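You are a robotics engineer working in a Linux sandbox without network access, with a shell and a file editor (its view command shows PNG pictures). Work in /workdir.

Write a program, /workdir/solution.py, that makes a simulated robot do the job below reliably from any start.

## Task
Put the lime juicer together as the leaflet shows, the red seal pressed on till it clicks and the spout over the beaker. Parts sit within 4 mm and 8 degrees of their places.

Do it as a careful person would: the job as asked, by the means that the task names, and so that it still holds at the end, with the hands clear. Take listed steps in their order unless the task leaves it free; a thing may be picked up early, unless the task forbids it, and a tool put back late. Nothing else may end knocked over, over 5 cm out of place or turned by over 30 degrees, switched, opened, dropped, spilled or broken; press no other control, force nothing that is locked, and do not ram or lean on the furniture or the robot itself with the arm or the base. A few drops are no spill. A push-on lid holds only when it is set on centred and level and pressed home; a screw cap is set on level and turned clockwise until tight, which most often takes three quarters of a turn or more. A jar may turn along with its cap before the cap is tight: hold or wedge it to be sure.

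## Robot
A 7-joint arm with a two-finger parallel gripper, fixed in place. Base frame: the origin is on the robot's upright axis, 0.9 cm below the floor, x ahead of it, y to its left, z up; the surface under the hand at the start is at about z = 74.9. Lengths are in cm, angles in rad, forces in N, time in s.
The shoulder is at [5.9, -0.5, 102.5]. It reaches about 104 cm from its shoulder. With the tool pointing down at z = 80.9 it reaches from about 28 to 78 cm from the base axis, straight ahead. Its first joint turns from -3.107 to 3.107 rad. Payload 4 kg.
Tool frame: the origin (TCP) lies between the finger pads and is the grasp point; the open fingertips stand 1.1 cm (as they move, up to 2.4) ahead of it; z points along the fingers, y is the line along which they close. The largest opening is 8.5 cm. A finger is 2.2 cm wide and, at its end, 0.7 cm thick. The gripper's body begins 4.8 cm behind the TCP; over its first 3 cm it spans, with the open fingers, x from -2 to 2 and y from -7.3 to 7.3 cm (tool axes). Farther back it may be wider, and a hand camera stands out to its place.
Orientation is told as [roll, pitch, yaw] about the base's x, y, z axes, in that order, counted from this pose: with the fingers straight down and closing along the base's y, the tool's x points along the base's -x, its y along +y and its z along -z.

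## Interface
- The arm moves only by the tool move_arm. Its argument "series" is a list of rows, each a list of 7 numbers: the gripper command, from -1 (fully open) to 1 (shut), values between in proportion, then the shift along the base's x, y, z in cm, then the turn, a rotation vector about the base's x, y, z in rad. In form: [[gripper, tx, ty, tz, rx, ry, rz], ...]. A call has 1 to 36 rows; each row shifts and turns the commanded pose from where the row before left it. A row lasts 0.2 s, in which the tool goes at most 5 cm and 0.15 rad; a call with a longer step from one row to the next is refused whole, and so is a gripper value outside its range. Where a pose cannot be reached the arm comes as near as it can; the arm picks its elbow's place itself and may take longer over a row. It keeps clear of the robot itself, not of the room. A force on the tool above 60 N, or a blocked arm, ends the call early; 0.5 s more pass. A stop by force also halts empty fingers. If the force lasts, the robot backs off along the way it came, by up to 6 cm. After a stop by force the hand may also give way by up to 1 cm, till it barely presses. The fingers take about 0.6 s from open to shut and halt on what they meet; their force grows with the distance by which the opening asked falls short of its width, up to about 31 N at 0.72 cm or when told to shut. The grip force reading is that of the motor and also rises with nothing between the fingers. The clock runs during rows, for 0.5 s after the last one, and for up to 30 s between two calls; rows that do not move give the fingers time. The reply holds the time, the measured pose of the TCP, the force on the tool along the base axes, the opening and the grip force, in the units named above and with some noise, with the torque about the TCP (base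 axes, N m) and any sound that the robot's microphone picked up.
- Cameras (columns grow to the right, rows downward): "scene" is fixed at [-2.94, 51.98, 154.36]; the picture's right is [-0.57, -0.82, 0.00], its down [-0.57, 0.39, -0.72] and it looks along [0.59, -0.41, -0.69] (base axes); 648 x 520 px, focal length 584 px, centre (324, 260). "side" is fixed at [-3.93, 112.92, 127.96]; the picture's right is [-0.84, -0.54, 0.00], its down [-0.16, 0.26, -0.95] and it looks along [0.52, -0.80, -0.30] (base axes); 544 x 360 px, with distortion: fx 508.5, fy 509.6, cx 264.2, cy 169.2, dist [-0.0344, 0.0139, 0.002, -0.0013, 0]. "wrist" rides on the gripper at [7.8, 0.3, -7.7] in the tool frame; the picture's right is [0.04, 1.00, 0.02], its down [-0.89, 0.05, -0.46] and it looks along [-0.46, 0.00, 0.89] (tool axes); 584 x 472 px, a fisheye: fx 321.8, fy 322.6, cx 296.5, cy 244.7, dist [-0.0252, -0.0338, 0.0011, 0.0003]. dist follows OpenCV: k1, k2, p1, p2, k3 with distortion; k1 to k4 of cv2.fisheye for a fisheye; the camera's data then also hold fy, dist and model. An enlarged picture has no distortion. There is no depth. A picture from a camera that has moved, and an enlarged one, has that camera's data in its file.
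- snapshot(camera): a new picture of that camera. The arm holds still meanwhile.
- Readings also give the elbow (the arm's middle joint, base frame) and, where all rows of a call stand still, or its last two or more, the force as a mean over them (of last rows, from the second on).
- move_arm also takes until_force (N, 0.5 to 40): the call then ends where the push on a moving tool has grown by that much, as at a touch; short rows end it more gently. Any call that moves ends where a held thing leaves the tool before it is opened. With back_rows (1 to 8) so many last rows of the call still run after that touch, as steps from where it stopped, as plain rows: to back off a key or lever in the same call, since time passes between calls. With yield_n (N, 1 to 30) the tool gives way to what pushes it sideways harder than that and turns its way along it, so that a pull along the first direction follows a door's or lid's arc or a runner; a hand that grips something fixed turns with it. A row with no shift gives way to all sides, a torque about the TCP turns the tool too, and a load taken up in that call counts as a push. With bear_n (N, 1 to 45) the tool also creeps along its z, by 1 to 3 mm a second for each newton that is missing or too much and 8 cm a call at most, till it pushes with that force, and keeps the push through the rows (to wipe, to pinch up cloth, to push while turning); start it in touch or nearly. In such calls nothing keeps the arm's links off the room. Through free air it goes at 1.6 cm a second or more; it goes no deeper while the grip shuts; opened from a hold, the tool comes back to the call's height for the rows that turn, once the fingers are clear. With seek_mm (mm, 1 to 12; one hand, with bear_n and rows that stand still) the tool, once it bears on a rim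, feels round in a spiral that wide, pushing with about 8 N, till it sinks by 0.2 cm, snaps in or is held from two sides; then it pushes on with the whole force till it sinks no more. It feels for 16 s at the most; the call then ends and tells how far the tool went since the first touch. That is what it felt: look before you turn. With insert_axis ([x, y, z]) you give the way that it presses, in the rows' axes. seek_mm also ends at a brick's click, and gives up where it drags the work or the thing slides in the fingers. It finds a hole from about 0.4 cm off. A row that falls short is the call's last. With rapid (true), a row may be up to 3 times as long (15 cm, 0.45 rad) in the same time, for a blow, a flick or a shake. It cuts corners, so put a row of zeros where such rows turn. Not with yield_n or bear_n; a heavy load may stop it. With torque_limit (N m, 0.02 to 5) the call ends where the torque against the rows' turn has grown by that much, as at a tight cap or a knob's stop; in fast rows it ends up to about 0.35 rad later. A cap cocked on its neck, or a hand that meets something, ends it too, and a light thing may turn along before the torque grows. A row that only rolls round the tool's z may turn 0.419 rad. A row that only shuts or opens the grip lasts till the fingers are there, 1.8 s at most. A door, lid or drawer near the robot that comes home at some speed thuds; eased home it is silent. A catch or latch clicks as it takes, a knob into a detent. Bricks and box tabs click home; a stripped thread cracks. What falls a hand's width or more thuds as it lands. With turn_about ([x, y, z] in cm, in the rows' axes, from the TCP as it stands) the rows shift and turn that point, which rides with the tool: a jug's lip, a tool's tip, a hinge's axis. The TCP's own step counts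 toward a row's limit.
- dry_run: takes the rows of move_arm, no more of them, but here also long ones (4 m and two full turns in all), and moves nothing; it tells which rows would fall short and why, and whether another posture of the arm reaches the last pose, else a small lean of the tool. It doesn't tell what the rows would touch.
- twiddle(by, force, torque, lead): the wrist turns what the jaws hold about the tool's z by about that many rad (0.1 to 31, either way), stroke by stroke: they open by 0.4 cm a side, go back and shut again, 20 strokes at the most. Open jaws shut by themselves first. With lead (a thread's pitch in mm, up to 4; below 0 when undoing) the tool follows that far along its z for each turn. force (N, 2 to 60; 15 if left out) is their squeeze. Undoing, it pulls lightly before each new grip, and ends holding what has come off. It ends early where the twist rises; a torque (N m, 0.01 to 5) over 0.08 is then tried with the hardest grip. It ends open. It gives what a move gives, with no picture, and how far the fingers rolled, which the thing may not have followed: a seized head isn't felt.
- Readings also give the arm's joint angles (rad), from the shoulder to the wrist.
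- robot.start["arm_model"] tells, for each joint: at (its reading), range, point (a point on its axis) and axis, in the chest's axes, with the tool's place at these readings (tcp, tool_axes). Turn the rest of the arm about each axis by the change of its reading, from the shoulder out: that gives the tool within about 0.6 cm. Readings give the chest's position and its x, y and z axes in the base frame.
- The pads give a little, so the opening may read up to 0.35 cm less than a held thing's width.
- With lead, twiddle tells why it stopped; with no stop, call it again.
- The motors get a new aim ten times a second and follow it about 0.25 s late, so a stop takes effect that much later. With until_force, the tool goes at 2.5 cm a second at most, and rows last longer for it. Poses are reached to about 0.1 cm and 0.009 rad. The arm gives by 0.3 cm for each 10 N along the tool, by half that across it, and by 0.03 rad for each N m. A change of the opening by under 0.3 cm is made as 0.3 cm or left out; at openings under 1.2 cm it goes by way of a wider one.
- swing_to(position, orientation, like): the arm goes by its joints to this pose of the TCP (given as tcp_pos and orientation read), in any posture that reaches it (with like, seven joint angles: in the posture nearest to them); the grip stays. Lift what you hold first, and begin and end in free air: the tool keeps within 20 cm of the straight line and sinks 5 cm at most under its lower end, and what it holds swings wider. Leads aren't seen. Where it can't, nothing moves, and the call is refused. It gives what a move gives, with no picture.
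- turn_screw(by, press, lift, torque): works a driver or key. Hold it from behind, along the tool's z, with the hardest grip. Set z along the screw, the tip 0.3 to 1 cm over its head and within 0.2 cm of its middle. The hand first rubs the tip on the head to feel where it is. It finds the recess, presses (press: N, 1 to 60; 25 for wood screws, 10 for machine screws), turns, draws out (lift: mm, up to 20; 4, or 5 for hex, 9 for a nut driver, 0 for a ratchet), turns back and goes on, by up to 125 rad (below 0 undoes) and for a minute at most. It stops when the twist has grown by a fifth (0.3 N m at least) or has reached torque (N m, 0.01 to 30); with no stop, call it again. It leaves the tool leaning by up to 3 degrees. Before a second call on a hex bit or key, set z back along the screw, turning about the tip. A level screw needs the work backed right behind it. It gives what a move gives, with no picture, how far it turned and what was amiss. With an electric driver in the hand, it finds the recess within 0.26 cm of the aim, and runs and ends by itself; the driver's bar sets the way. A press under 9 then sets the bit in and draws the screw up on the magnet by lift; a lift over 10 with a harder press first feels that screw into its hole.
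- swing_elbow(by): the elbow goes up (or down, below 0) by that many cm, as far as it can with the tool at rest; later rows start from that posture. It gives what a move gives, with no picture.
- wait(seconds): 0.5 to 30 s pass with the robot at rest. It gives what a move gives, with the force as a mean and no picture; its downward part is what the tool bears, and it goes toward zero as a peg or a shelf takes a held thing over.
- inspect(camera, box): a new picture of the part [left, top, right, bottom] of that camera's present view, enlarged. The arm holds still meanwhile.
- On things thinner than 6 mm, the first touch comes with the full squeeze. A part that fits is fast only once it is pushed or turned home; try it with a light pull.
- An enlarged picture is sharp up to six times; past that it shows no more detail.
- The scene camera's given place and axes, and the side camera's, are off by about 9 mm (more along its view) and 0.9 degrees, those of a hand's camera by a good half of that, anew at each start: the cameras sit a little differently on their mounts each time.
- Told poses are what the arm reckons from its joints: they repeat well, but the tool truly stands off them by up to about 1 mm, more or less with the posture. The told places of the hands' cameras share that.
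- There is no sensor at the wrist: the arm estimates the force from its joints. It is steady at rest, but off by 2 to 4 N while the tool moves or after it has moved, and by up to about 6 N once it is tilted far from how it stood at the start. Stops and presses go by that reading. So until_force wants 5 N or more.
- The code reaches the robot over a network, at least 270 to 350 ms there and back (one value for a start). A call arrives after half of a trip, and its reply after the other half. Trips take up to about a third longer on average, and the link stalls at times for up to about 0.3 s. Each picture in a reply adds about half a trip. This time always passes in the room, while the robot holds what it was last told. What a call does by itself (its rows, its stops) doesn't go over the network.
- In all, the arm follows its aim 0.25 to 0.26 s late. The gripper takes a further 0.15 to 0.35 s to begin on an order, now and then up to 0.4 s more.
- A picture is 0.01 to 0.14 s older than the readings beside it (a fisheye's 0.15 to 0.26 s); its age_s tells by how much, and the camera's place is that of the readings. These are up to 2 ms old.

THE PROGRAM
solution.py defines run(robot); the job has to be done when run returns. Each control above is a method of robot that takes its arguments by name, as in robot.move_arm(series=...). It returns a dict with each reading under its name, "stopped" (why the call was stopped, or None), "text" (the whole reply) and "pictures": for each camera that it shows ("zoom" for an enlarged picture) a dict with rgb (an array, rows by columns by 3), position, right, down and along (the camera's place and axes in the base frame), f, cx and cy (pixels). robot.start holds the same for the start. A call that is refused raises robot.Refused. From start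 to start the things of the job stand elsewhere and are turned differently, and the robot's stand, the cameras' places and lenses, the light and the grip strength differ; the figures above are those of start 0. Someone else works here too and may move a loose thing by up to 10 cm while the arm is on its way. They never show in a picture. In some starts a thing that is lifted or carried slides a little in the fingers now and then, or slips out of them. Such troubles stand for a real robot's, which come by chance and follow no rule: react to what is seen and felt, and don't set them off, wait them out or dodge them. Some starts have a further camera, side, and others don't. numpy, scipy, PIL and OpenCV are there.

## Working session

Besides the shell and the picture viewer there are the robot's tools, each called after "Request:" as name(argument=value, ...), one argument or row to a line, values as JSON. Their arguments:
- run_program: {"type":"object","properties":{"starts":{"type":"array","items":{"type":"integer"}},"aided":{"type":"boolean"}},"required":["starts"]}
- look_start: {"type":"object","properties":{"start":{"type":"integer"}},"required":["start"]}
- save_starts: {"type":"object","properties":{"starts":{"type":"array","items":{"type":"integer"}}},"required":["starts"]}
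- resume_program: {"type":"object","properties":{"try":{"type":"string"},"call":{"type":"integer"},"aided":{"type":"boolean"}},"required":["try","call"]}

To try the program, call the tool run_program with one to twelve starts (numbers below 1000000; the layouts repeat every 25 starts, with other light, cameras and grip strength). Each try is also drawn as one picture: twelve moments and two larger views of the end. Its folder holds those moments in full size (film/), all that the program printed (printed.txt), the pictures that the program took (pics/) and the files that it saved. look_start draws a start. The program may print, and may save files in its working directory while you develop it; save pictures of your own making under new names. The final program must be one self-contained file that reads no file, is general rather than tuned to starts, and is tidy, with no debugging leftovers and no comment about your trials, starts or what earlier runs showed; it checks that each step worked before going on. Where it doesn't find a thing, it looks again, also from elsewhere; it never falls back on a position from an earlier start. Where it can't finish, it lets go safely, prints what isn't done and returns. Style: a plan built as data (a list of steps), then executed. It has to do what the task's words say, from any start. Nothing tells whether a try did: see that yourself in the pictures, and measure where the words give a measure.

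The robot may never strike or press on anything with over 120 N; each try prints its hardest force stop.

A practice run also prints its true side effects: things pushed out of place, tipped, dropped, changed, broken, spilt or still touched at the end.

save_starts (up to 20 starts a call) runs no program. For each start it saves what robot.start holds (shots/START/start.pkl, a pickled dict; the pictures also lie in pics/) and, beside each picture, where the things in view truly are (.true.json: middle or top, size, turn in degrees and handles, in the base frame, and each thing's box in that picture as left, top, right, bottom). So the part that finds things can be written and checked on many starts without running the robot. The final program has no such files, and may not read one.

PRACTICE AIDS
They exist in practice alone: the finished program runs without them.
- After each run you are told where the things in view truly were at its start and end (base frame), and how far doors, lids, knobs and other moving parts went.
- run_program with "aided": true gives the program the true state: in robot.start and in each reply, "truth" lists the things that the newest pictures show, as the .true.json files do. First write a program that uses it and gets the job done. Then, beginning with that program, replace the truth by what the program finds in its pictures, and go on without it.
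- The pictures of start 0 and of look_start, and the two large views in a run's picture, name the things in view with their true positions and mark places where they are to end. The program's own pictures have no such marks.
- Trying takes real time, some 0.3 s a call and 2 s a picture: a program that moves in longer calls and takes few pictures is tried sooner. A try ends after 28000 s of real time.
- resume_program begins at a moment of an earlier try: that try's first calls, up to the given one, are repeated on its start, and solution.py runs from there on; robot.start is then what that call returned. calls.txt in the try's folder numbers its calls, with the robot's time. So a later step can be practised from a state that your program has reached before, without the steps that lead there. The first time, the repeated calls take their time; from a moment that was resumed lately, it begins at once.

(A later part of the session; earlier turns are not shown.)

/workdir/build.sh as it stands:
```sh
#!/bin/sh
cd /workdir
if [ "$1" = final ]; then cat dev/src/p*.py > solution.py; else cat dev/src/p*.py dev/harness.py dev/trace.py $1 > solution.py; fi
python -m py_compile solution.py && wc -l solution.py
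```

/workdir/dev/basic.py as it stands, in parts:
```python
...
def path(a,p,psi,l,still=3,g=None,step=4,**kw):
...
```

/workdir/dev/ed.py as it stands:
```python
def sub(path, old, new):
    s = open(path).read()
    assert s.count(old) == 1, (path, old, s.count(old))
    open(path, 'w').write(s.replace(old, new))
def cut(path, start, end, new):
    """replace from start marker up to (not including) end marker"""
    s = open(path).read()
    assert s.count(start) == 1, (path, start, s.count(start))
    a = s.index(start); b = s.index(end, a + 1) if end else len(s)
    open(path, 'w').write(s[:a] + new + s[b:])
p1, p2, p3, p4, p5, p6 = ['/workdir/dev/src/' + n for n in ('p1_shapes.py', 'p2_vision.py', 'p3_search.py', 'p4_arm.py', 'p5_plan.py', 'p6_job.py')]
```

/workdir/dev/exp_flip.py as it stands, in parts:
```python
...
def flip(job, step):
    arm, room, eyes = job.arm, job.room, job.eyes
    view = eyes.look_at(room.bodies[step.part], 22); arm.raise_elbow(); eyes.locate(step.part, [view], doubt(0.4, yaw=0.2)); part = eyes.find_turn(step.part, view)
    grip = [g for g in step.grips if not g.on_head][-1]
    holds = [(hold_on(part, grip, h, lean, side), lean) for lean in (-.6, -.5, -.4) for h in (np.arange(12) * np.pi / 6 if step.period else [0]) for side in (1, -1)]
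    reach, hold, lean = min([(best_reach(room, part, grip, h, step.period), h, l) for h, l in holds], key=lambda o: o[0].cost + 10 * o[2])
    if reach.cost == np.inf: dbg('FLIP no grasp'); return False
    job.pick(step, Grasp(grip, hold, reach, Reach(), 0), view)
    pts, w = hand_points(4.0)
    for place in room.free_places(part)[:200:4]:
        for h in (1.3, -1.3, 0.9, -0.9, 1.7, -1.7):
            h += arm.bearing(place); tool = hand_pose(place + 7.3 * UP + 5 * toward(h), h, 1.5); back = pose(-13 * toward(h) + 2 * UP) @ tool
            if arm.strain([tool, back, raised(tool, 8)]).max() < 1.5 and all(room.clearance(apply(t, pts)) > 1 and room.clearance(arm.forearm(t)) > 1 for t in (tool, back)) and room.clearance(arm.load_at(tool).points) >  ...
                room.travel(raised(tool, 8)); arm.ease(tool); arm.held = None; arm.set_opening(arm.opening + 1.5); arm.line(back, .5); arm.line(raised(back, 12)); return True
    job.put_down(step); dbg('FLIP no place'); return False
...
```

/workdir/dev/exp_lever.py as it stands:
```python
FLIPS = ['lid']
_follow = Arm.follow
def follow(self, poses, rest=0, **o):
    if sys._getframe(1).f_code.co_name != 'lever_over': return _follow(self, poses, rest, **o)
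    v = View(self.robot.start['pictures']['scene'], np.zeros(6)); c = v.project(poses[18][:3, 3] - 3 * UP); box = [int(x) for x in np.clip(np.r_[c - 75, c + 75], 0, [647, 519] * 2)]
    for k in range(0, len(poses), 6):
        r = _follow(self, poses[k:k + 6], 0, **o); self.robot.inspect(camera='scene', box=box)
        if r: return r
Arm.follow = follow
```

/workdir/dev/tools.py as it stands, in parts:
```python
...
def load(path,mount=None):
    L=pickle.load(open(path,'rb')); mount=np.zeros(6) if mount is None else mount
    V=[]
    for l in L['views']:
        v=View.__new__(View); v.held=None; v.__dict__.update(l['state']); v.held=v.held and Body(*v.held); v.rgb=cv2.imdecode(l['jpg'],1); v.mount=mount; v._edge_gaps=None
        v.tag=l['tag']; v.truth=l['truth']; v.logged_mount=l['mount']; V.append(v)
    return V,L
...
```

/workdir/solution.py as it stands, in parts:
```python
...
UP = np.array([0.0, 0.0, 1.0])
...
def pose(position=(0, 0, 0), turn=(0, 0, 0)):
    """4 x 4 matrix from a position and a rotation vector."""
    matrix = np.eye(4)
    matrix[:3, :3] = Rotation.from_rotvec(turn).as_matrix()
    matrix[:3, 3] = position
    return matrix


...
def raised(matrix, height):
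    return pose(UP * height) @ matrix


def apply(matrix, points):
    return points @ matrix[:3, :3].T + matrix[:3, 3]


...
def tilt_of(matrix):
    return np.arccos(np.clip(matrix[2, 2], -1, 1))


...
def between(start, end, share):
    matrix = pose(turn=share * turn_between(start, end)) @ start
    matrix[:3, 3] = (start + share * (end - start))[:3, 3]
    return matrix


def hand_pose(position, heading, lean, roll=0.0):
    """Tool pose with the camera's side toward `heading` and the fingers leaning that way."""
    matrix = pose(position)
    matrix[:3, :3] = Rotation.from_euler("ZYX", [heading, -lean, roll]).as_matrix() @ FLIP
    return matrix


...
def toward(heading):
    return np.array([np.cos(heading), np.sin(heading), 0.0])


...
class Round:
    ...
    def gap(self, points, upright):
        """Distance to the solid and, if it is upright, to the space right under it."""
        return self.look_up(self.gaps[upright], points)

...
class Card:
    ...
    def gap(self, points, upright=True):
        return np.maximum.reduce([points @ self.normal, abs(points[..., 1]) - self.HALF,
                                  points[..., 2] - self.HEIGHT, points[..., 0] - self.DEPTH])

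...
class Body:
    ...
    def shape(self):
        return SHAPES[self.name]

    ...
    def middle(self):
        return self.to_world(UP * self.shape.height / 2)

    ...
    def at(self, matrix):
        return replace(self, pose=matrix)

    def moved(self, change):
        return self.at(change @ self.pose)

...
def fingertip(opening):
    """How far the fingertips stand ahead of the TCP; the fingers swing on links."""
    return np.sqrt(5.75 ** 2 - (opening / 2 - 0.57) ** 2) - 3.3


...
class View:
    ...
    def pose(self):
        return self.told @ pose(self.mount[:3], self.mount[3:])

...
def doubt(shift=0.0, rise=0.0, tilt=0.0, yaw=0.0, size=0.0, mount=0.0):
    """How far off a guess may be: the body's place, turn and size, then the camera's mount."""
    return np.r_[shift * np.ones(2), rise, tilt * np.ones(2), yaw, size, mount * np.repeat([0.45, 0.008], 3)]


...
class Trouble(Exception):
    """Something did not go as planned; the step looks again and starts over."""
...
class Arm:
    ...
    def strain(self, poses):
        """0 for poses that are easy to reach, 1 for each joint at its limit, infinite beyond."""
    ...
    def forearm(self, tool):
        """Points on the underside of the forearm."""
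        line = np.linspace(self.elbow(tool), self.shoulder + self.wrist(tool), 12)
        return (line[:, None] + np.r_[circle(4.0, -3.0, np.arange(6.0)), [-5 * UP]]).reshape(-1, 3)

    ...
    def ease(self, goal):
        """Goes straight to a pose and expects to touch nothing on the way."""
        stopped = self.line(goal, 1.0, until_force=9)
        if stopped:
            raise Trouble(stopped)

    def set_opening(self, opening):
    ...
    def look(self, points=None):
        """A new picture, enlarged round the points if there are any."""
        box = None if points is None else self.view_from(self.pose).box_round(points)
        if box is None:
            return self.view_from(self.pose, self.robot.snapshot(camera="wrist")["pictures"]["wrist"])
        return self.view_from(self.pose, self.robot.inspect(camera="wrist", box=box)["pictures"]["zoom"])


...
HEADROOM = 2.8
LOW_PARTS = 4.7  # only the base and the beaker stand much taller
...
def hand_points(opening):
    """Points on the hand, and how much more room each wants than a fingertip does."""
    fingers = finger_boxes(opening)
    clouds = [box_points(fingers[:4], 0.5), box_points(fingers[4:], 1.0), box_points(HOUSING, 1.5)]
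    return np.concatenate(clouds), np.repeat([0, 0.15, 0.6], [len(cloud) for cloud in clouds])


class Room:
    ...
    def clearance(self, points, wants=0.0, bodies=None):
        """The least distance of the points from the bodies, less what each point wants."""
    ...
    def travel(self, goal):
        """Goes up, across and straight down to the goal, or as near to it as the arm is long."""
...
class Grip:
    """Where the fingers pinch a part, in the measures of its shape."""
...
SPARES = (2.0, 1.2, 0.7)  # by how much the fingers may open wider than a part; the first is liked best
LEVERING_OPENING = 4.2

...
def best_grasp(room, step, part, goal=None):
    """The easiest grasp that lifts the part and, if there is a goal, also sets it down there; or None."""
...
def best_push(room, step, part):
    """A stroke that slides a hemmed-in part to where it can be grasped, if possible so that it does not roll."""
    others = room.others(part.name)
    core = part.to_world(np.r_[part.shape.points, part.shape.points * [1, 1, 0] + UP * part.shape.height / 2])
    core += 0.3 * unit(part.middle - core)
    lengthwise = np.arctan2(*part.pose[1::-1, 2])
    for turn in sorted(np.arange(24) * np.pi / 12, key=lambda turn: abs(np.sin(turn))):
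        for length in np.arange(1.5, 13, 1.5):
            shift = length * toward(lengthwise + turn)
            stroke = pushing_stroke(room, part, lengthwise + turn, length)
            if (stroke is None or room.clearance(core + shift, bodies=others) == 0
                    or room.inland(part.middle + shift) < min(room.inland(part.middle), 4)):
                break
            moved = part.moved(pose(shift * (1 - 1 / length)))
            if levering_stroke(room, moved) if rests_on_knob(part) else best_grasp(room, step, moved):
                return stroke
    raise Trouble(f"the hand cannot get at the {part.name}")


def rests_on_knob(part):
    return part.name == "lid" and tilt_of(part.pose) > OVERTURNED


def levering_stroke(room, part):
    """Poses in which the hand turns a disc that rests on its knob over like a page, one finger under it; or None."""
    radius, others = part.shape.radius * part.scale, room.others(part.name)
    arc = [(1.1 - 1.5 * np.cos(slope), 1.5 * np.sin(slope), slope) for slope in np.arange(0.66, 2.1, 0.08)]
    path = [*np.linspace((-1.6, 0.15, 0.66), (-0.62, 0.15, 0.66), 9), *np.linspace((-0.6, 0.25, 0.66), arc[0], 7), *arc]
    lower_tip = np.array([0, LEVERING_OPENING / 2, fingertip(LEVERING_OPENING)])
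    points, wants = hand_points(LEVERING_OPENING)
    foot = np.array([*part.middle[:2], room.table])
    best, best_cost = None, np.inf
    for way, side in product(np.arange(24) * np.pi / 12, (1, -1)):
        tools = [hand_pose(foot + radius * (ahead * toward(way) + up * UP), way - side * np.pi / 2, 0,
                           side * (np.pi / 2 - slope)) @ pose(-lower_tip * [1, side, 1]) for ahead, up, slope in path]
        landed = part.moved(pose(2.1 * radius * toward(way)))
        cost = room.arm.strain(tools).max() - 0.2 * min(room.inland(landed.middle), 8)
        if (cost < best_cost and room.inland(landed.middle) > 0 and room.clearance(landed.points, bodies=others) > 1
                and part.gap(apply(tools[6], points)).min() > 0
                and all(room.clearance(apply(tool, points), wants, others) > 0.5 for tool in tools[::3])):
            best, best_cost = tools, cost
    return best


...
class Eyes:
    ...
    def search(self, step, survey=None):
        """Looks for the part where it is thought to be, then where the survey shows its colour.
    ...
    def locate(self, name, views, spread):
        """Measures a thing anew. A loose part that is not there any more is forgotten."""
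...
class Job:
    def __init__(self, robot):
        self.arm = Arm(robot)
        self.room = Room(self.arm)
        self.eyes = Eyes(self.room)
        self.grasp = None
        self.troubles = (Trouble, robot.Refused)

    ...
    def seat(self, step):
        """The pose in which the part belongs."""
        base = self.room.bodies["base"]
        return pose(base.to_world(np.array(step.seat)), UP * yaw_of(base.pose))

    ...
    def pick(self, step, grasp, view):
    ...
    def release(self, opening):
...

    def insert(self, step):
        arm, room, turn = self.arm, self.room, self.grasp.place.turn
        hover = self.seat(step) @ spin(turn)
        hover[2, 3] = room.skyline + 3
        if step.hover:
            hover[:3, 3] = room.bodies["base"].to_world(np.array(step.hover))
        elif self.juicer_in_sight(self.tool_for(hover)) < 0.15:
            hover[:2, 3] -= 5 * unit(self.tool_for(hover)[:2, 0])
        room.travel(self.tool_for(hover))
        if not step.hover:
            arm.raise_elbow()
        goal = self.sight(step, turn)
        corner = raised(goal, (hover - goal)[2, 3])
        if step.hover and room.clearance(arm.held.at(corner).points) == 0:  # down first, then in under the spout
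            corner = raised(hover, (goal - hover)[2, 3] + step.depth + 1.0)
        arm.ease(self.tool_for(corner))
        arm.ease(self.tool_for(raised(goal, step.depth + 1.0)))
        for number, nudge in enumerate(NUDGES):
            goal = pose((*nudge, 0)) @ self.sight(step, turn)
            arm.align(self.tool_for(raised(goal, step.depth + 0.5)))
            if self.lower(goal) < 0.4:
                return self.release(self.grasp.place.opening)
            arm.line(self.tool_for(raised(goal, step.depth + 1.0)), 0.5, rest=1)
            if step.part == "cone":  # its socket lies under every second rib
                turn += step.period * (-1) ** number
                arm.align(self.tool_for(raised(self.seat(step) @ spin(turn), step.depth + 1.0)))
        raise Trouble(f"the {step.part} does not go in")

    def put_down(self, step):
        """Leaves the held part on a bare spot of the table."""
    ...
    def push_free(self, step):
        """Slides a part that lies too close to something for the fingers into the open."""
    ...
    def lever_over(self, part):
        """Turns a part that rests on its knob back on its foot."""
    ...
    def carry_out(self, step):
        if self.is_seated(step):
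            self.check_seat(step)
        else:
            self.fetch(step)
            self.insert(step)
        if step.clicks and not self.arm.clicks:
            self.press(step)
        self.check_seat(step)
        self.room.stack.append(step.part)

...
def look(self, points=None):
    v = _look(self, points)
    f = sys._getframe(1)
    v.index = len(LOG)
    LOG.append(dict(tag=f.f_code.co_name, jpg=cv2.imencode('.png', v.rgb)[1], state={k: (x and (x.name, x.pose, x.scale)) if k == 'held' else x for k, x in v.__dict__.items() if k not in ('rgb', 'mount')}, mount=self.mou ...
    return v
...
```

```bash
cd /workdir && for r in 107 110; do grep '>> lever\|>> push\|>> examine\|TROUBLE\|>> fit_any' runs/025_start$r/debug.txt | grep -v 'examine mid' | sed 's/  */ /g; s/from \[[^]]*\]//' | cut -c1-130 | head -14; done; cat > dev/scenepics.py <<'E'
import glob,json,cv2,sys,numpy as np
own=[]
for f in sorted(glob.glob('/workdir/runs/%s/pics/*zoom*.json'%sys.argv[1])):
    if 'true' not in f and json.load(open(f))['position'][2]>140: own.append(cv2.resize(cv2.imread(f[:-5]+'.png'),(250,250)))
own=own[:24]; own+=[own[0]*0]*(-len(own)%6)
cv2.imwrite('/tmp/a.png',np.vstack([np.hstack(own[k:k+6]) for k in range(0,len(own),6)]))
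E
python dev/scenepics.py '025_start*'
```

```text
>> fit_any_way views [19, 20]  m 0.70/0.70 middle [ 46.81 -38.14 76.71] tilt 180 | truth [46.8, -38.1, 76.7] tilt 180
>> lever_over cpu 40
>> fit_any_way views [24, 25]  m 0.72/0.72 middle [ 42.21 -42.78 76.76] tilt 179 | truth [42.3, -42.8, 76.7] tilt 180
>> push_free lid cpu 47
>> fit_any_way views [29, 30]  m 0.69/0.68 middle [ 43.32 -38.5 76.69] tilt 180 | truth [43.4, -38.4, 76.7] tilt 180
>> lever_over cpu 54
>> fit_any_way views [34, 35]  m 0.70/0.71 middle [ 38.87 -43.06 76.75] tilt 180 | truth [38.9, -43.1, 76.7] tilt 180
>> lever_over cpu 61
>> fit_any_way views [39, 40]  m 0.39/0.30 middle [ 44.5 -38.95 74.96] tilt 167 | truth [44.6, -39.6, 76.7] tilt 180
>> examine None
!! TROUBLE the lid is not found
>> fit_any_way views [46, 47]  m 0.71/0.69 middle [ 44.51 -39.66 76.71] tilt 180 | truth [44.6, -39.6, 76.7] tilt 180
>> lever_over cpu 87
>> fit_any_way views [51, 52]  m 0.26/0.12 middle [ 39.41 -45.1 77.52] tilt 57 | truth [40.5, -43.6, 76.7] tilt 180
>> fit_any_way views [19, 20]  m 0.74/0.73 middle [70.05 18.57 75.8 ] tilt 179 | truth [70.1, 18.6, 75.8] tilt 180
>> push_free lid cpu 41
!! TROUBLE the hand cannot get at the lid
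>> fit_any_way views [28, 29]  m 0.76/0.75 middle [70.07 18.56 75.81] tilt 180 | truth [70.1, 18.6, 75.8] tilt 180
>> push_free lid cpu 69
!! TROUBLE the hand cannot get at the lid
>> fit_any_way views [37, 38]  m 0.80/0.81 middle [70.05 18.57 75.82] tilt 180 | truth [70.1, 18.6, 75.8] tilt 180
>> push_free lid cpu 98
>> fit_any_way views [42, 43]  m 0.72/0.72 middle [63.71 25.05 75.83] tilt 180 | truth [70.1, 18.6, 75.8] tilt 180
>> lever_over cpu 115
>> fit_any_way views [47, 48]  m 0.15/0.19 middle [74.94 8.66 73.48] tilt 29 | truth [66.5, 19.9, 75.8] tilt 180
>> examine None
!! TROUBLE the lid is not found
```

View /tmp/a.png

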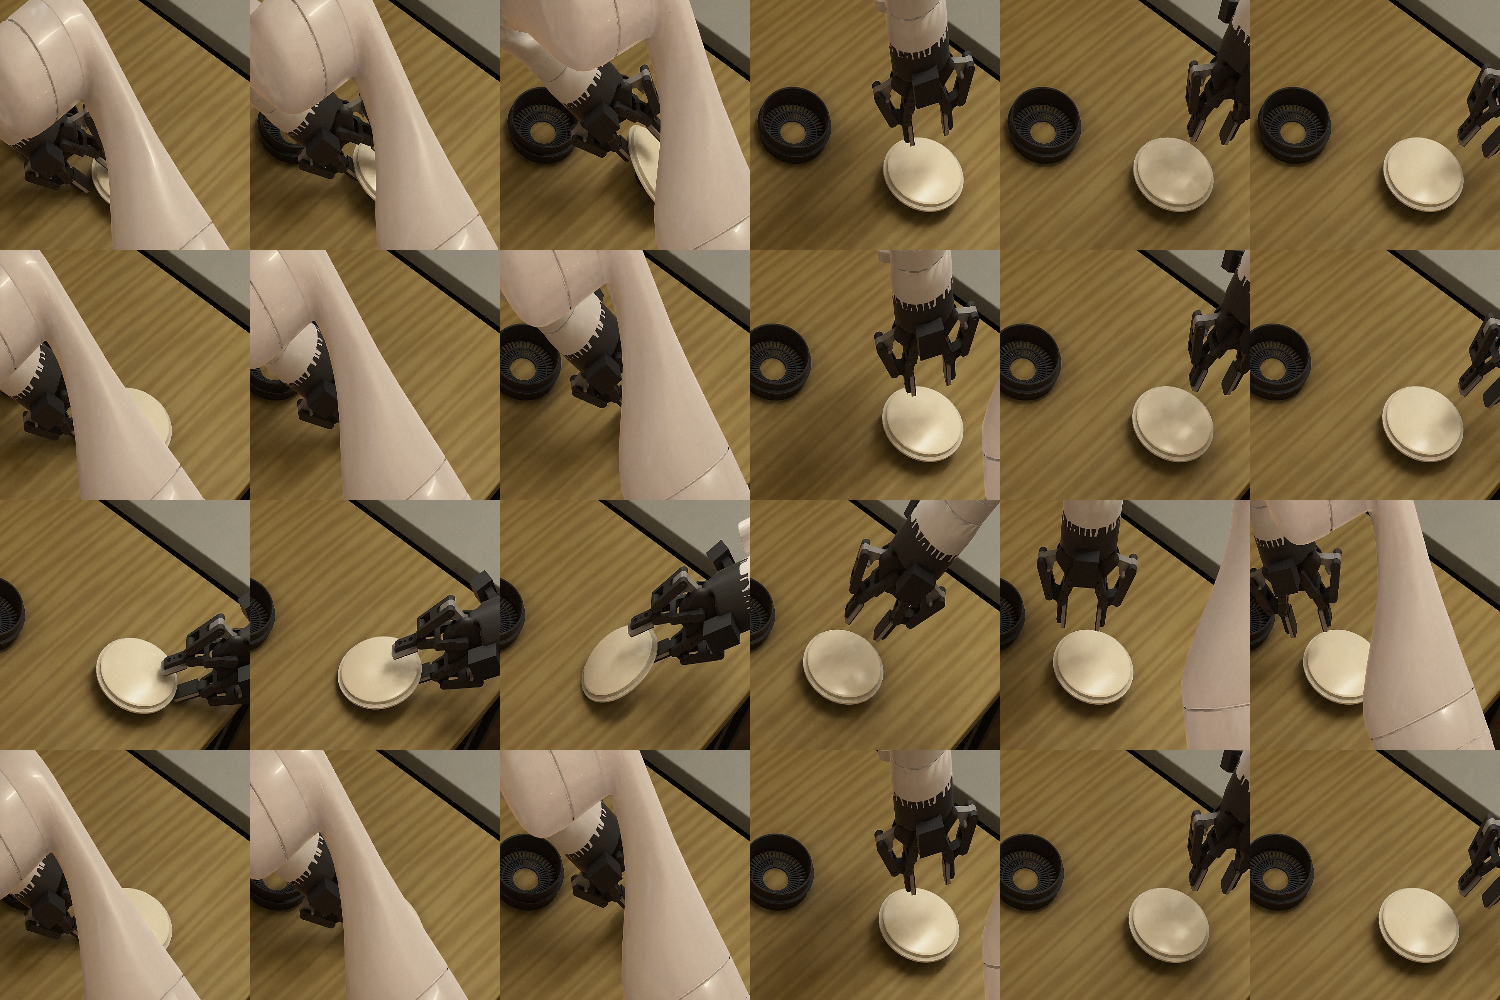

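```bash
cd /workdir; sed -n '/^def best_reach/,/^def pushing_stroke/p' dev/src/p5_plan.py; sed -n '/    def pick(/,/    def lower/p;/    def put_down/,/    def press/p' dev/src/p6_job.py
```

```text
def best_reach(room, body, grip, hold, period, budget=np.inf, axis=None, extra_cost=0.0):
    """The easiest way round the axis (the body's own, if none is given) to have the hand on it, coming from above."""
    arm, others = room.arm, room.others(body.name)
    turns = np.arange(0, 2 * np.pi - 0.01, period or np.pi / 12)
    pivot = body.pose if axis is None else axis
    poses = np.array([pivot @ spin(turn) @ inverse(pivot) @ body.pose for turn in turns])
    tools = poses @ hold
    _, _, _, twists, _, rolls = np.transpose([arm.to_polar(tool) for tool in tools])
    beside_stack = np.hypot(*(body.middle - room.bodies["base"].middle)[:2]) < body.shape.radius + 11
    rise = max(room.skyline + 3 - body.position[2], 7) if beside_stack else 7
    costs = np.maximum(arm.strain(tools), arm.strain(raised(tools, rise))) + 0.1 * twists ** 2 + extra_cost
    costs += np.where(abs(rolls) < 0.22, 20 * rolls ** 2, np.inf)
    backs = np.array([0, 1.5, 3, 5] if tilt_of(body.pose) > 0.15 else [0])[:, None, None]
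    best = Reach(budget)
    for k in np.argsort(costs):
        if costs[k] >= best.cost:
            break
        turned = body.at(poses[k])
        way_out = backs * (-tools[k, :3, 2] if grip.on_head and axis is not None else UP)
        if room.clearance(arm.forearm(tools[k])) < 2 or (axis is not None and room.clearance(turned.points) < 0.6):
            continue
        shut = apply(tools[k], hand_points(round(grip.width * body.scale + 0.3, 1))[0])
        if room.clearance(shut, bodies=others) < 0.15:
            continue
        for spare in SPARES:
            opening = round(min(grip.width * body.scale + spare, FULL_OPENING), 1)
            points, wants = hand_points(opening)
            cloud = apply(tools[k], points)
            if (cloud[:, 2] - wants).min() < room.table + 0.05:
                continue
            free = room.clearance(cloud, wants, others)
            cost = costs[k] + 0.3 / spare + 0.3 / np.clip(free, 0.01, 1.2)
            if cost < best.cost and free > 0.2:
                if (turned.gap(cloud + way_out) - wants).min() < 0.05:  # fingers that let go may brush the part
                    cost += np.inf if axis is None else 5 * spare
                best = min(best, Reach(cost, turns[k], opening), key=lambda reach: reach.cost)
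            elif free > 1.2:
                break
    return best if best.cost < budget else Reach()


def best_grasp(room, step, part, goal=None):
    """The easiest grasp that lifts the part and, if there is a goal, also sets it down there; or None."""
    headings = np.arange(24) * np.pi / 12 if part.name in NOSES else np.zeros(1)
    tilt = tilt_of(part.pose) if goal is None else 0.0
    grips, liked = [grip for grip in step.grips if not grip.on_head], 0.0
    leans = [lean for lean in np.arange(-42, 42) * 0.075 if -0.32 - tilt < lean < 0.77 + tilt]
    if tilt > OVERTURNED and step.grips[-1].on_head:
        grips, liked, leans = step.grips[-1:], 1.1, np.arange(0.5, 1.11, 0.075)
    options = [(grip.cost + 5 * (lean - liked) ** 2 + abs(lean - liked), grip, heading, lean, side)
               for grip in grips for heading in grip.heading + headings for lean in leans
               for side in ((1, -1) if grip.offset else (0,))]
    best = None
    for cost, grip, heading, lean, side in sorted(options, key=lambda option: option[0]):
        if part.name in NOSES:
            cost += 1.2 * max(abs(wrap(heading)) - 1.2, 0)  # the camera should see the spout
        budget = (best.cost if best else 200) - cost
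        if budget < 0.4 or (goal is not None and grip.past < np.inf):
            continue
        hold = hold_on(part, grip, heading, lean, side)
        pick = best_reach(room, part, grip, hold, step.period, budget)
        if pick.cost < budget:
            place = Reach(0) if goal is None else best_reach(room, part.at(goal), grip, hold, step.period,
                                                             budget - pick.cost)
            if place.cost < np.inf:
                best = Grasp(grip, hold, pick, place, cost + pick.cost + place.cost)
    return best


def best_rest(room, step, grip):
    """The tool's pose and opening with which to leave the held part on the bare table.

    The part is stood on its foot if the hand can lean that far. Otherwise it is laid on its side,
    with its head toward the robot, from where the next grasp can stand it up.
    """
    arm = room.arm
    hand = hand_points(round(arm.opening, 1))[0]
    options = []
    for lean in np.arange(-1.2, 1.2, 0.05):
        tool = hand_pose((0, 0, 0), 0, lean)
        tilt = tilt_of(arm.load_at(tool).pose)
        if tilt < step.steady:
            options.append((tilt, tool, False))
        elif abs(tilt - step.lying) < 0.1:
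            options.append((2 + abs(lean), tool, True))
    places = room.free_places(arm.load_at(arm.pose))[:120:6]
    for _, tool, lying in sorted(options, key=lambda option: option[0]):
        part = arm.load_at(tool)
        landing = part.middle - grip.on_head * part.shape.radius * part.pose[:3, 2]
        foot = [*landing[:2], min(part.points[:, 2].min(), apply(tool, hand)[:, 2].min() - 0.12)]
        for place in places:
            resting = part.moved(pose(place - foot))
            head = np.arctan2(*resting.pose[1::-1, 2]) + np.arange(24) * np.pi / 12 - arm.bearing(place)
            reach = best_reach(room, resting, grip, inverse(arm.held.pose), 0.0, axis=pose(place),
                               extra_cost=lying * 3 * (abs(wrap(head)) - 2.1) ** 2)
            if reach.cost < np.inf:
                return pose(place) @ spin(reach.turn) @ pose(-np.array(foot)) @ tool, reach.opening
    raise Trouble(f"no place to put the {step.part} down")


def pushing_stroke(room, part, angle, length):
    def pick(self, step, grasp, view):
        arm, room = self.arm, self.room
        part, hold, grip = room.bodies[step.part], grasp.hold, grasp.grip
        part.pose = part.pose @ spin(grasp.pick.turn)
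        above = part.top + 1.0 - apply(part.pose @ hold, hand_points(grasp.pick.opening)[0])[:, 2].min()
        room.travel(raised(part.pose @ hold, above + 3))
        part = self.eyes.locate(part.name, [view, arm.look(part.points)], doubt(0.1, 0.05, yaw=0.03))
        arm.set_opening(grasp.pick.opening)
        arm.ease(raised(part.pose @ hold, above))
        arm.ease(raised(part.pose @ hold, 0.3))
        part = self.eyes.locate(part.name, [arm.look(part.points)], doubt(0.05, yaw=0.005))
        arm.align(part.pose @ hold)
        arm.set_opening(grip.soft and grip.width * part.scale - grip.soft)
        if abs(arm.opening - grip.width * part.scale) > 0.45 or arm.opening < 0.15:
            raise Trouble(f"the fingers missed the {part.name}")
        arm.held, self.grasp = room.bodies.pop(part.name).moved(inverse(arm.pose)), grasp
        arm.least_opening, arm.clicks = max(arm.opening - 0.6, 0.1), 0
        arm.ease(raised(arm.aim, 1.5))

    def lower(self, goal):
    def put_down(self, step):
        """Leaves the held part on a bare spot of the table."""
        arm = self.arm
        tool, opening = best_rest(self.room, step, self.grasp.grip)
        self.room.travel(raised(tool, LOW_PARTS + HEADROOM))
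        if not arm.line(raised(tool, 0.8), 0.5, until_force=8):
            arm.line(raised(tool, -0.15), 0.15, rest=1, until_force=6)
        self.release(opening)
        arm.set_opening(FULL_OPENING)

    def push_free(self, step):
        """Slides a part that lies too close to something for the fingers into the open."""
        arm = self.arm
        part = self.room.bodies[step.part]
        start, end = best_push(self.room, step, part)
        above = part.top - self.room.table + 2
        self.room.travel(raised(start, above + 3))
        arm.set_opening(0.0)
        self.eyes.locate(part.name, [arm.look(part.points)], doubt(0.1))
        arm.ease(start)
        arm.line(end, 0.4, rest=1, until_force=6)
        self.room.update(part.moved(pose(0.8 * (arm.pose - start)[:3, 3])))
        arm.line(between(arm.aim, start, 0.15), 0.5)
        arm.line(raised(arm.aim, above + 3), 1.5, rest=1)
        arm.set_opening(FULL_OPENING)

    def lever_over(self, part):
        """Turns a part that rests on its knob back on its foot."""
        arm, stroke = self.arm, levering_stroke(self.room, part)
        self.room.travel(raised(stroke[0], LOW_PARTS + HEADROOM))
        arm.set_opening(LEVERING_OPENING)
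        self.eyes.locate(part.name, [arm.look(part.points)], doubt(0.1))
        arm.ease(stroke[0])
        stopped = arm.follow(stroke, rest=1, until_force=9)
        arm.line(arm.aim @ pose(-6 * UP), 0.5, rest=2)
        if stopped:
            raise Trouble(stopped)
        way = unit((stroke[-1] - stroke[0])[:3, 3] * [1, 1, 0])
        self.room.update(part.moved(pose(2.3 * part.shape.radius * way)))

    def fetch(self, step):
        """Takes the part so that it can be carried to its seat. One that lies or is hard to get at is moved first."""
        arm, room, eyes = self.arm, self.room, self.eyes
        for moves in range(5):
            if step.part not in room.bodies:
                raise Trouble(f"the {step.part} is not found")
            view = eyes.look_at(room.bodies[step.part], 22)
            arm.raise_elbow()
            eyes.locate(step.part, [view], doubt(0.4, yaw=0.2))
            part = eyes.find_turn(step.part, view)
            grasp = best_grasp(room, step, part, self.seat(step))
            if grasp and (grasp.cost < AWKWARD or moves):
                return self.pick(step, grasp, view)
            grasp = None if rests_on_knob(part) else best_grasp(room, step, part)
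            if grasp:
                self.pick(step, grasp, view)
                self.put_down(step)
            elif rests_on_knob(part) and levering_stroke(room, part):
                self.lever_over(part)
            else:
                self.push_free(step)
            if grasp is None or tilt_of(part.pose) > 0.1:
                eyes.search(step)
        raise Trouble(f"the hand cannot get at the {step.part}")

    def press(self, step):
```

```bash
cd /workdir && cat > /tmp/e.py <<'E'
import sys; sys.path.insert(0,'/workdir/dev')
from ed import *
sub(p5, "LEVERING_OPENING = 4.2", "EDGE = Grip(1.1, 3.7, 6.1, on_head=True)  # the pads on the lid's two faces; these heights count along its radius\nEDGE_OPENING = 4.2")
cut(p5, "def levering_stroke(", None, '''def edge_stroke(room, part):
    """Three poses in which the hand slips a finger under a lid that rests on its knob and lifts its edge; or None."""
    radius, others = part.shape.radius * part.scale, room.others(part.name)
    lower_tip = np.array([0, EDGE_OPENING / 2, fingertip(EDGE_OPENING)])
    points, wants = hand_points(EDGE_OPENING)
    foot = np.array([*part.middle[:2], room.table])
    best, best_cost = None, np.inf
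    for way, side in product(np.arange(24) * np.pi / 12, (1, -1)):
        tools = [hand_pose(foot + radius * (ahead * toward(way) + up * UP), way - side * np.pi / 2, 0, side * 0.9)
                 @ pose(-lower_tip * [1, side, 1]) for ahead, up in ((-1.5, 0.15), (-0.62, 0.15), (-0.36, 0.67))]
        free = min(room.clearance(apply(tool, points), wants, others) for tool in tools)
        cost = room.arm.strain(tools).max() - 0.2 * free
        if (cost < best_cost and free > 0.5 and room.clearance(room.arm.forearm(tools[0])) > 2
                and part.gap(apply(between(*tools[:2], 0.7), points)).min() > 0):
            best, best_cost = tools, cost
    return best
''')
sub(p5, "if levering_stroke(room, moved) if", "if edge_stroke(room, moved) if")
sub(p5, '''        tool = hand_pose((0, 0, 0), 0, lean)
        tilt = tilt_of(arm.load_at''', '''        tool = hand_pose((0, 0, 0), 0, 0, lean) if grip is EDGE else hand_pose((0, 0, 0), 0, lean)
        tilt = tilt_of(arm.load_at''')
sub(p5, "    costs += np.where(abs(rolls) < 0.22, 20 * rolls ** 2, np.inf)\n", "    if axis is None:\n        costs += np.where(abs(rolls) < 0.22, 20 * rolls ** 2, np.inf)\n")
cut(p6, "    def lever_over(", "    def fetch(", "")
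sub(p6, '''        arm.set_opening(grip.soft and grip.width * part.scale - grip.soft)
        if abs(arm.opening - grip.width * part.scale) > 0.45 or arm.opening < 0.15:
            raise Trouble(f"the fingers missed the {part.name}")
        arm.held, self.grasp = room.bodies.pop(part.name).moved(inverse(arm.pose)), grasp
        arm.least_opening, arm.clicks = max(arm.opening - 0.6, 0.1), 0
        arm.ease(raised(arm.aim, 1.5))
''', '''        self.take(part, grasp.grip)

    def pick_by_edge(self, part, stroke):
        arm = self.arm
        self.room.travel(raised(stroke[0], LOW_PARTS + HEADROOM))
        arm.set_opening(EDGE_OPENING)
        self.eyes.locate(part.name, [arm.look(part.points)], doubt(0.1))
        for tool in stroke:
            arm.ease(tool)
        side = -np.sign(arm.pose[2, 1])  # of the lower finger, toward which the knob points
        self.take(part.at(arm.pose @ pose((0, -side * EDGE.width / 2, fingertip(EDGE.width) + EDGE.low),
                                          (-side * np.pi / 2, 0, 0))), EDGE)

    def take(self, part, grip):
        """Shuts the fingers on the part and lifts it a little."""
        arm = self.arm
        arm.set_opening(grip.soft and grip.width * part.scale - grip.soft)
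        if abs(arm.opening - grip.width * part.scale) > 0.45 or arm.opening < 0.15:
            raise Trouble(f"the fingers missed the {part.name}")
        del self.room.bodies[part.name]
        arm.held, self.grip = part.moved(inverse(arm.pose)), grip
        arm.least_opening, arm.clicks = max(arm.opening - 0.6, 0.1), 0
        arm.ease(raised(arm.aim, 1.5))
''')
sub(p6, '''    def pick(self, step, grasp, view):
        arm, room = self.arm, self.room
        part, hold, grip = room.bodies[step.part], grasp.hold, grasp.grip
''', '''    def pick(self, part, grasp, view):
        arm, room, hold = self.arm, self.room, grasp.hold
''')
sub(p6, "        self.grasp = None\n", "        self.grip = None  # by which the hand holds a part\n")
s=open(p6).read().replace("self.grasp.grip","self.grip"); open(p6,'w').write(s)
sub(p6, '''    def insert(self, step):
        arm, room, turn = self.arm, self.room, self.grasp.place.turn
''', '''    def insert(self, step, place):
        arm, room, turn = self.arm, self.room, place.turn
''')
sub(p6, "self.release(self.grasp.place.opening)", "self.release(place.opening)")
sub(p6, '''            self.fetch(step)
            self.insert(step)
''', '''            grasp = self.fetch(step)
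            self.insert(step, grasp.place)
''')
cut(p6, "                return self.pick(step, grasp, view)", "        raise Trouble(f\"the hand cannot get at the {step.part}\")\n\n    def press", '''                self.pick(part, grasp, view)
                return grasp
            self.rearrange(step, part, view)
''')
sub(p6, "    def fetch(self", '''    def rearrange(self, step, part, view):
        """Brings a part that lies or is hard to get at nearer to standing in the open."""
        stroke = rests_on_knob(part) and edge_stroke(self.room, part)
        grasp = not rests_on_knob(part) and best_grasp(self.room, step, part)
        if stroke:
            self.pick_by_edge(part, stroke)
        elif grasp:
            self.pick(part, grasp, view)
        if self.arm.held:
            self.put_down(step)
        else:
            self.push_free(step)
        if not grasp or tilt_of(part.pose) > 0.1:
            self.eyes.search(step)

    def fetch(self''')
sub(p6, '"""Takes the part so that it can be carried to its seat. One that lies or is hard to get at is moved first."""', '"""Takes the part with a grasp in which it can be set on its seat, and gives that grasp."""')
f='/workdir/dev/exp_flip.py'
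sub(f, "job.pick(step, Grasp", "job.pick(part, Grasp")
sub('/workdir/dev/trace.py', "'lever_over'", "'pick_by_edge'")
E
python /tmp/e.py; echo "FLIPS = ['lid']" > dev/exp_lever.py; ./build.sh "dev/exp_flip.py dev/exp_lever.py"; python -m pyflakes solution.py 2>/dev/null | head
```

```text
2100 solution.py
```

Request:
run_program(
  starts=[107,106,110,102],
  aided=true,
)

```text
start 107: the program ran to its end; ended at 274 s after 103 calls; force stops 0; side effects: none; picture: runs/026_start107/film.png
truly, at the start (base frame, cm): juicer base middle [61.0, -2.8, 83.3], turned -107.0 degrees; juice beaker middle [35.4, 2.7, 79.2], turned -141.0 degrees; juice bowl middle [60.7, 17.4, 77.1], turned -81.0 degrees; pulp sieve middle [62.7, -36.4, 76.5], turned 159.0 degrees; drive coupling middle [33.6, -27.0, 76.6], turned -104.0 degrees; reamer cone middle [35.6, -12.1, 77.2], turned -130.0 degrees; splash guard middle [40.0, 21.9, 77.5], turned -47.0 degrees; juicer lid middle [37.3, -44.0, 76.7], turned -86.0 degrees; shaft seal middle [48.5, -1.0, 75.4], turned 42.0 degrees
truly, at the end (base frame, cm): juicer base middle [61.0, -2.8, 83.3], turned -107.0 degrees; juice beaker middle [35.4, 2.7, 79.2], turned -141.0 degrees; juice bowl middle [60.7, 17.4, 77.1], turned -81.0 degrees; pulp sieve middle [62.7, -36.4, 76.5], turned 159.0 degrees; drive coupling middle [33.6, -27.0, 76.6], turned -104.0 degrees; reamer cone middle [35.6, -12.1, 77.2], turned -130.0 degrees; splash guard middle [40.0, 21.9, 77.5], turned -47.0 degrees; juicer lid middle [46.0, -34.0, 76.7], turned -53.0 degrees; shaft seal middle [48.5, -1.0, 75.4], turned 42.0 degrees
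lid righted from 180 attempt 0

start 106: the program ran to its end; ended at 258 s after 99 calls; force stops 0; side effects: none; picture: runs/026_start106/film.png
truly, at the start (base frame, cm): juicer base middle [64.7, -8.4, 81.1], turned -92.0 degrees; juice beaker middle [45.9, -13.9, 77.2], turned 0.0 degrees; juice bowl middle [61.6, 40.3, 75.1], turned 36.0 degrees; pulp sieve middle [41.5, 31.5, 74.6], turned 148.0 degrees; drive coupling middle [46.2, 7.6, 74.6], turned 70.0 degrees; reamer cone middle [55.4, 10.9, 75.2], turned -113.0 degrees; splash guard middle [82.4, -29.2, 75.5], turned -120.0 degrees; juicer lid middle [52.9, -29.8, 74.8], turned 96.0 degrees; shaft seal middle [48.5, -1.4, 73.5], turned -176.0 degrees
truly, at the end (base frame, cm): juicer base middle [64.7, -8.4, 81.1], turned -92.0 degrees; juice beaker middle [45.9, -13.9, 77.2], turned 0.0 degrees; juice bowl middle [61.6, 40.3, 75.1], turned 36.0 degrees; pulp sieve middle [41.5, 31.5, 74.6], turned 148.0 degrees; drive coupling middle [46.2, 7.6, 74.6], turned 70.0 degrees; reamer cone middle [55.4, 10.9, 75.2], turned -113.0 degrees; splash guard middle [82.4, -29.2, 75.5], turned -120.0 degrees; juicer lid middle [52.0, -28.0, 74.8], turned -175.0 degrees; shaft seal middle [48.5, -1.4, 73.5], turned -176.0 degrees
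lid the lid is not where it was
lid righted from 0 attempt 1

start 110: the program ran to its end; ended at 302 s after 108 calls; force stops 0; side effects: none; picture: runs/026_start110/film.png
truly, at the start (base frame, cm): juicer base middle [65.4, -20.0, 82.1], turned 47.0 degrees; juice beaker middle [48.6, -23.4, 78.2], turned -169.0 degrees; juice bowl middle [73.4, 2.8, 76.2], turned 72.0 degrees; pulp sieve middle [47.7, 16.1, 75.6], turned 55.0 degrees; drive coupling middle [46.9, -13.0, 75.7], turned 102.0 degrees; reamer cone middle [60.4, -0.9, 76.3], turned -7.0 degrees; splash guard middle [57.1, -42.7, 76.6], turned 179.0 degrees; juicer lid middle [81.0, -43.3, 75.8], turned 104.0 degrees; shaft seal middle [62.5, 11.6, 74.6], turned 43.0 degrees
truly, at the end (base frame, cm): juicer base middle [65.4, -20.0, 82.1], turned 47.0 degrees; juice beaker middle [48.6, -23.4, 78.2], turned -169.0 degrees; juice bowl middle [73.4, 2.8, 76.2], turned 72.0 degrees; pulp sieve middle [47.7, 16.1, 75.6], turned 55.0 degrees; drive coupling middle [46.9, -13.0, 75.7], turned 102.0 degrees; reamer cone middle [60.4, -0.9, 76.3], turned -7.0 degrees; splash guard middle [57.1, -42.7, 76.6], turned 179.0 degrees; juicer lid middle [64.1, 24.0, 75.8], turned -78.0 degrees; shaft seal middle [62.5, 11.6, 74.6], turned 43.0 degrees; leaflet middle [96.5, 18.0, 88.3], turned -87.0 degrees
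lid righted from 180 attempt 0

start 102: the program ran to its end; ended at 297 s after 108 calls; force stops 0; side effects: none; picture: runs/026_start102/film.png
truly, at the start (base frame, cm): juicer base middle [54.5, -20.4, 81.1], turned 87.0 degrees; juice beaker middle [41.6, -1.0, 77.2], turned -100.0 degrees; juice bowl middle [68.2, -38.9, 75.1], turned 61.0 degrees; pulp sieve middle [43.8, 11.0, 74.6], turned 126.0 degrees; drive coupling middle [52.3, -2.5, 74.6], turned -121.0 degrees; reamer cone middle [45.6, -33.7, 75.2], turned -110.0 degrees; splash guard middle [66.1, 6.3, 75.5], turned -89.0 degrees; juicer lid middle [39.3, -52.1, 74.8], turned 160.0 degrees; shaft seal middle [75.1, -7.8, 73.5], turned -87.0 degrees
truly, at the end (base frame, cm): juicer base middle [54.5, -20.4, 81.1], turned 87.0 degrees; juice beaker middle [41.6, -1.0, 77.2], turned -100.0 degrees; juice bowl middle [68.2, -38.9, 75.1], turned 61.0 degrees; pulp sieve middle [43.8, 11.0, 74.6], turned 126.0 degrees; drive coupling middle [52.3, -2.5, 74.6], turned -121.0 degrees; reamer cone middle [45.3, -30.9, 75.2], turned -107.0 degrees; splash guard middle [66.1, 6.3, 75.5], turned -89.0 degrees; juicer lid middle [37.9, -44.2, 74.8], turned 170.0 degrees; shaft seal middle [75.1, -7.8, 73.5], turned -87.0 degrees
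lid righted from 180 attempt 0
```

```bash
cd /workdir && ls runs | tail -20 && wc -l dev/src/*.py && cat build.sh
```

```text
021_start133
021_start134
022_start129
022_start130
022_start131
022_start132
023_start100
023_start101
023_start102
023_start107
024_start100
024_start107
025_start105
025_start106
025_start107
025_start110
026_start102
026_start106
026_start107
026_start110
  405 dev/src/p1_shapes.py
  253 dev/src/p2_vision.py
  187 dev/src/p3_search.py
  378 dev/src/p4_arm.py
  253 dev/src/p5_plan.py
  493 dev/src/p6_job.py
 1969 total
#!/bin/sh
cd /workdir
if [ "$1" = final ]; then cat dev/src/p*.py > solution.py; else cat dev/src/p*.py dev/harness.py dev/trace.py $1 > solution.py; fi
python -m py_compile solution.py && wc -l solution.py
```

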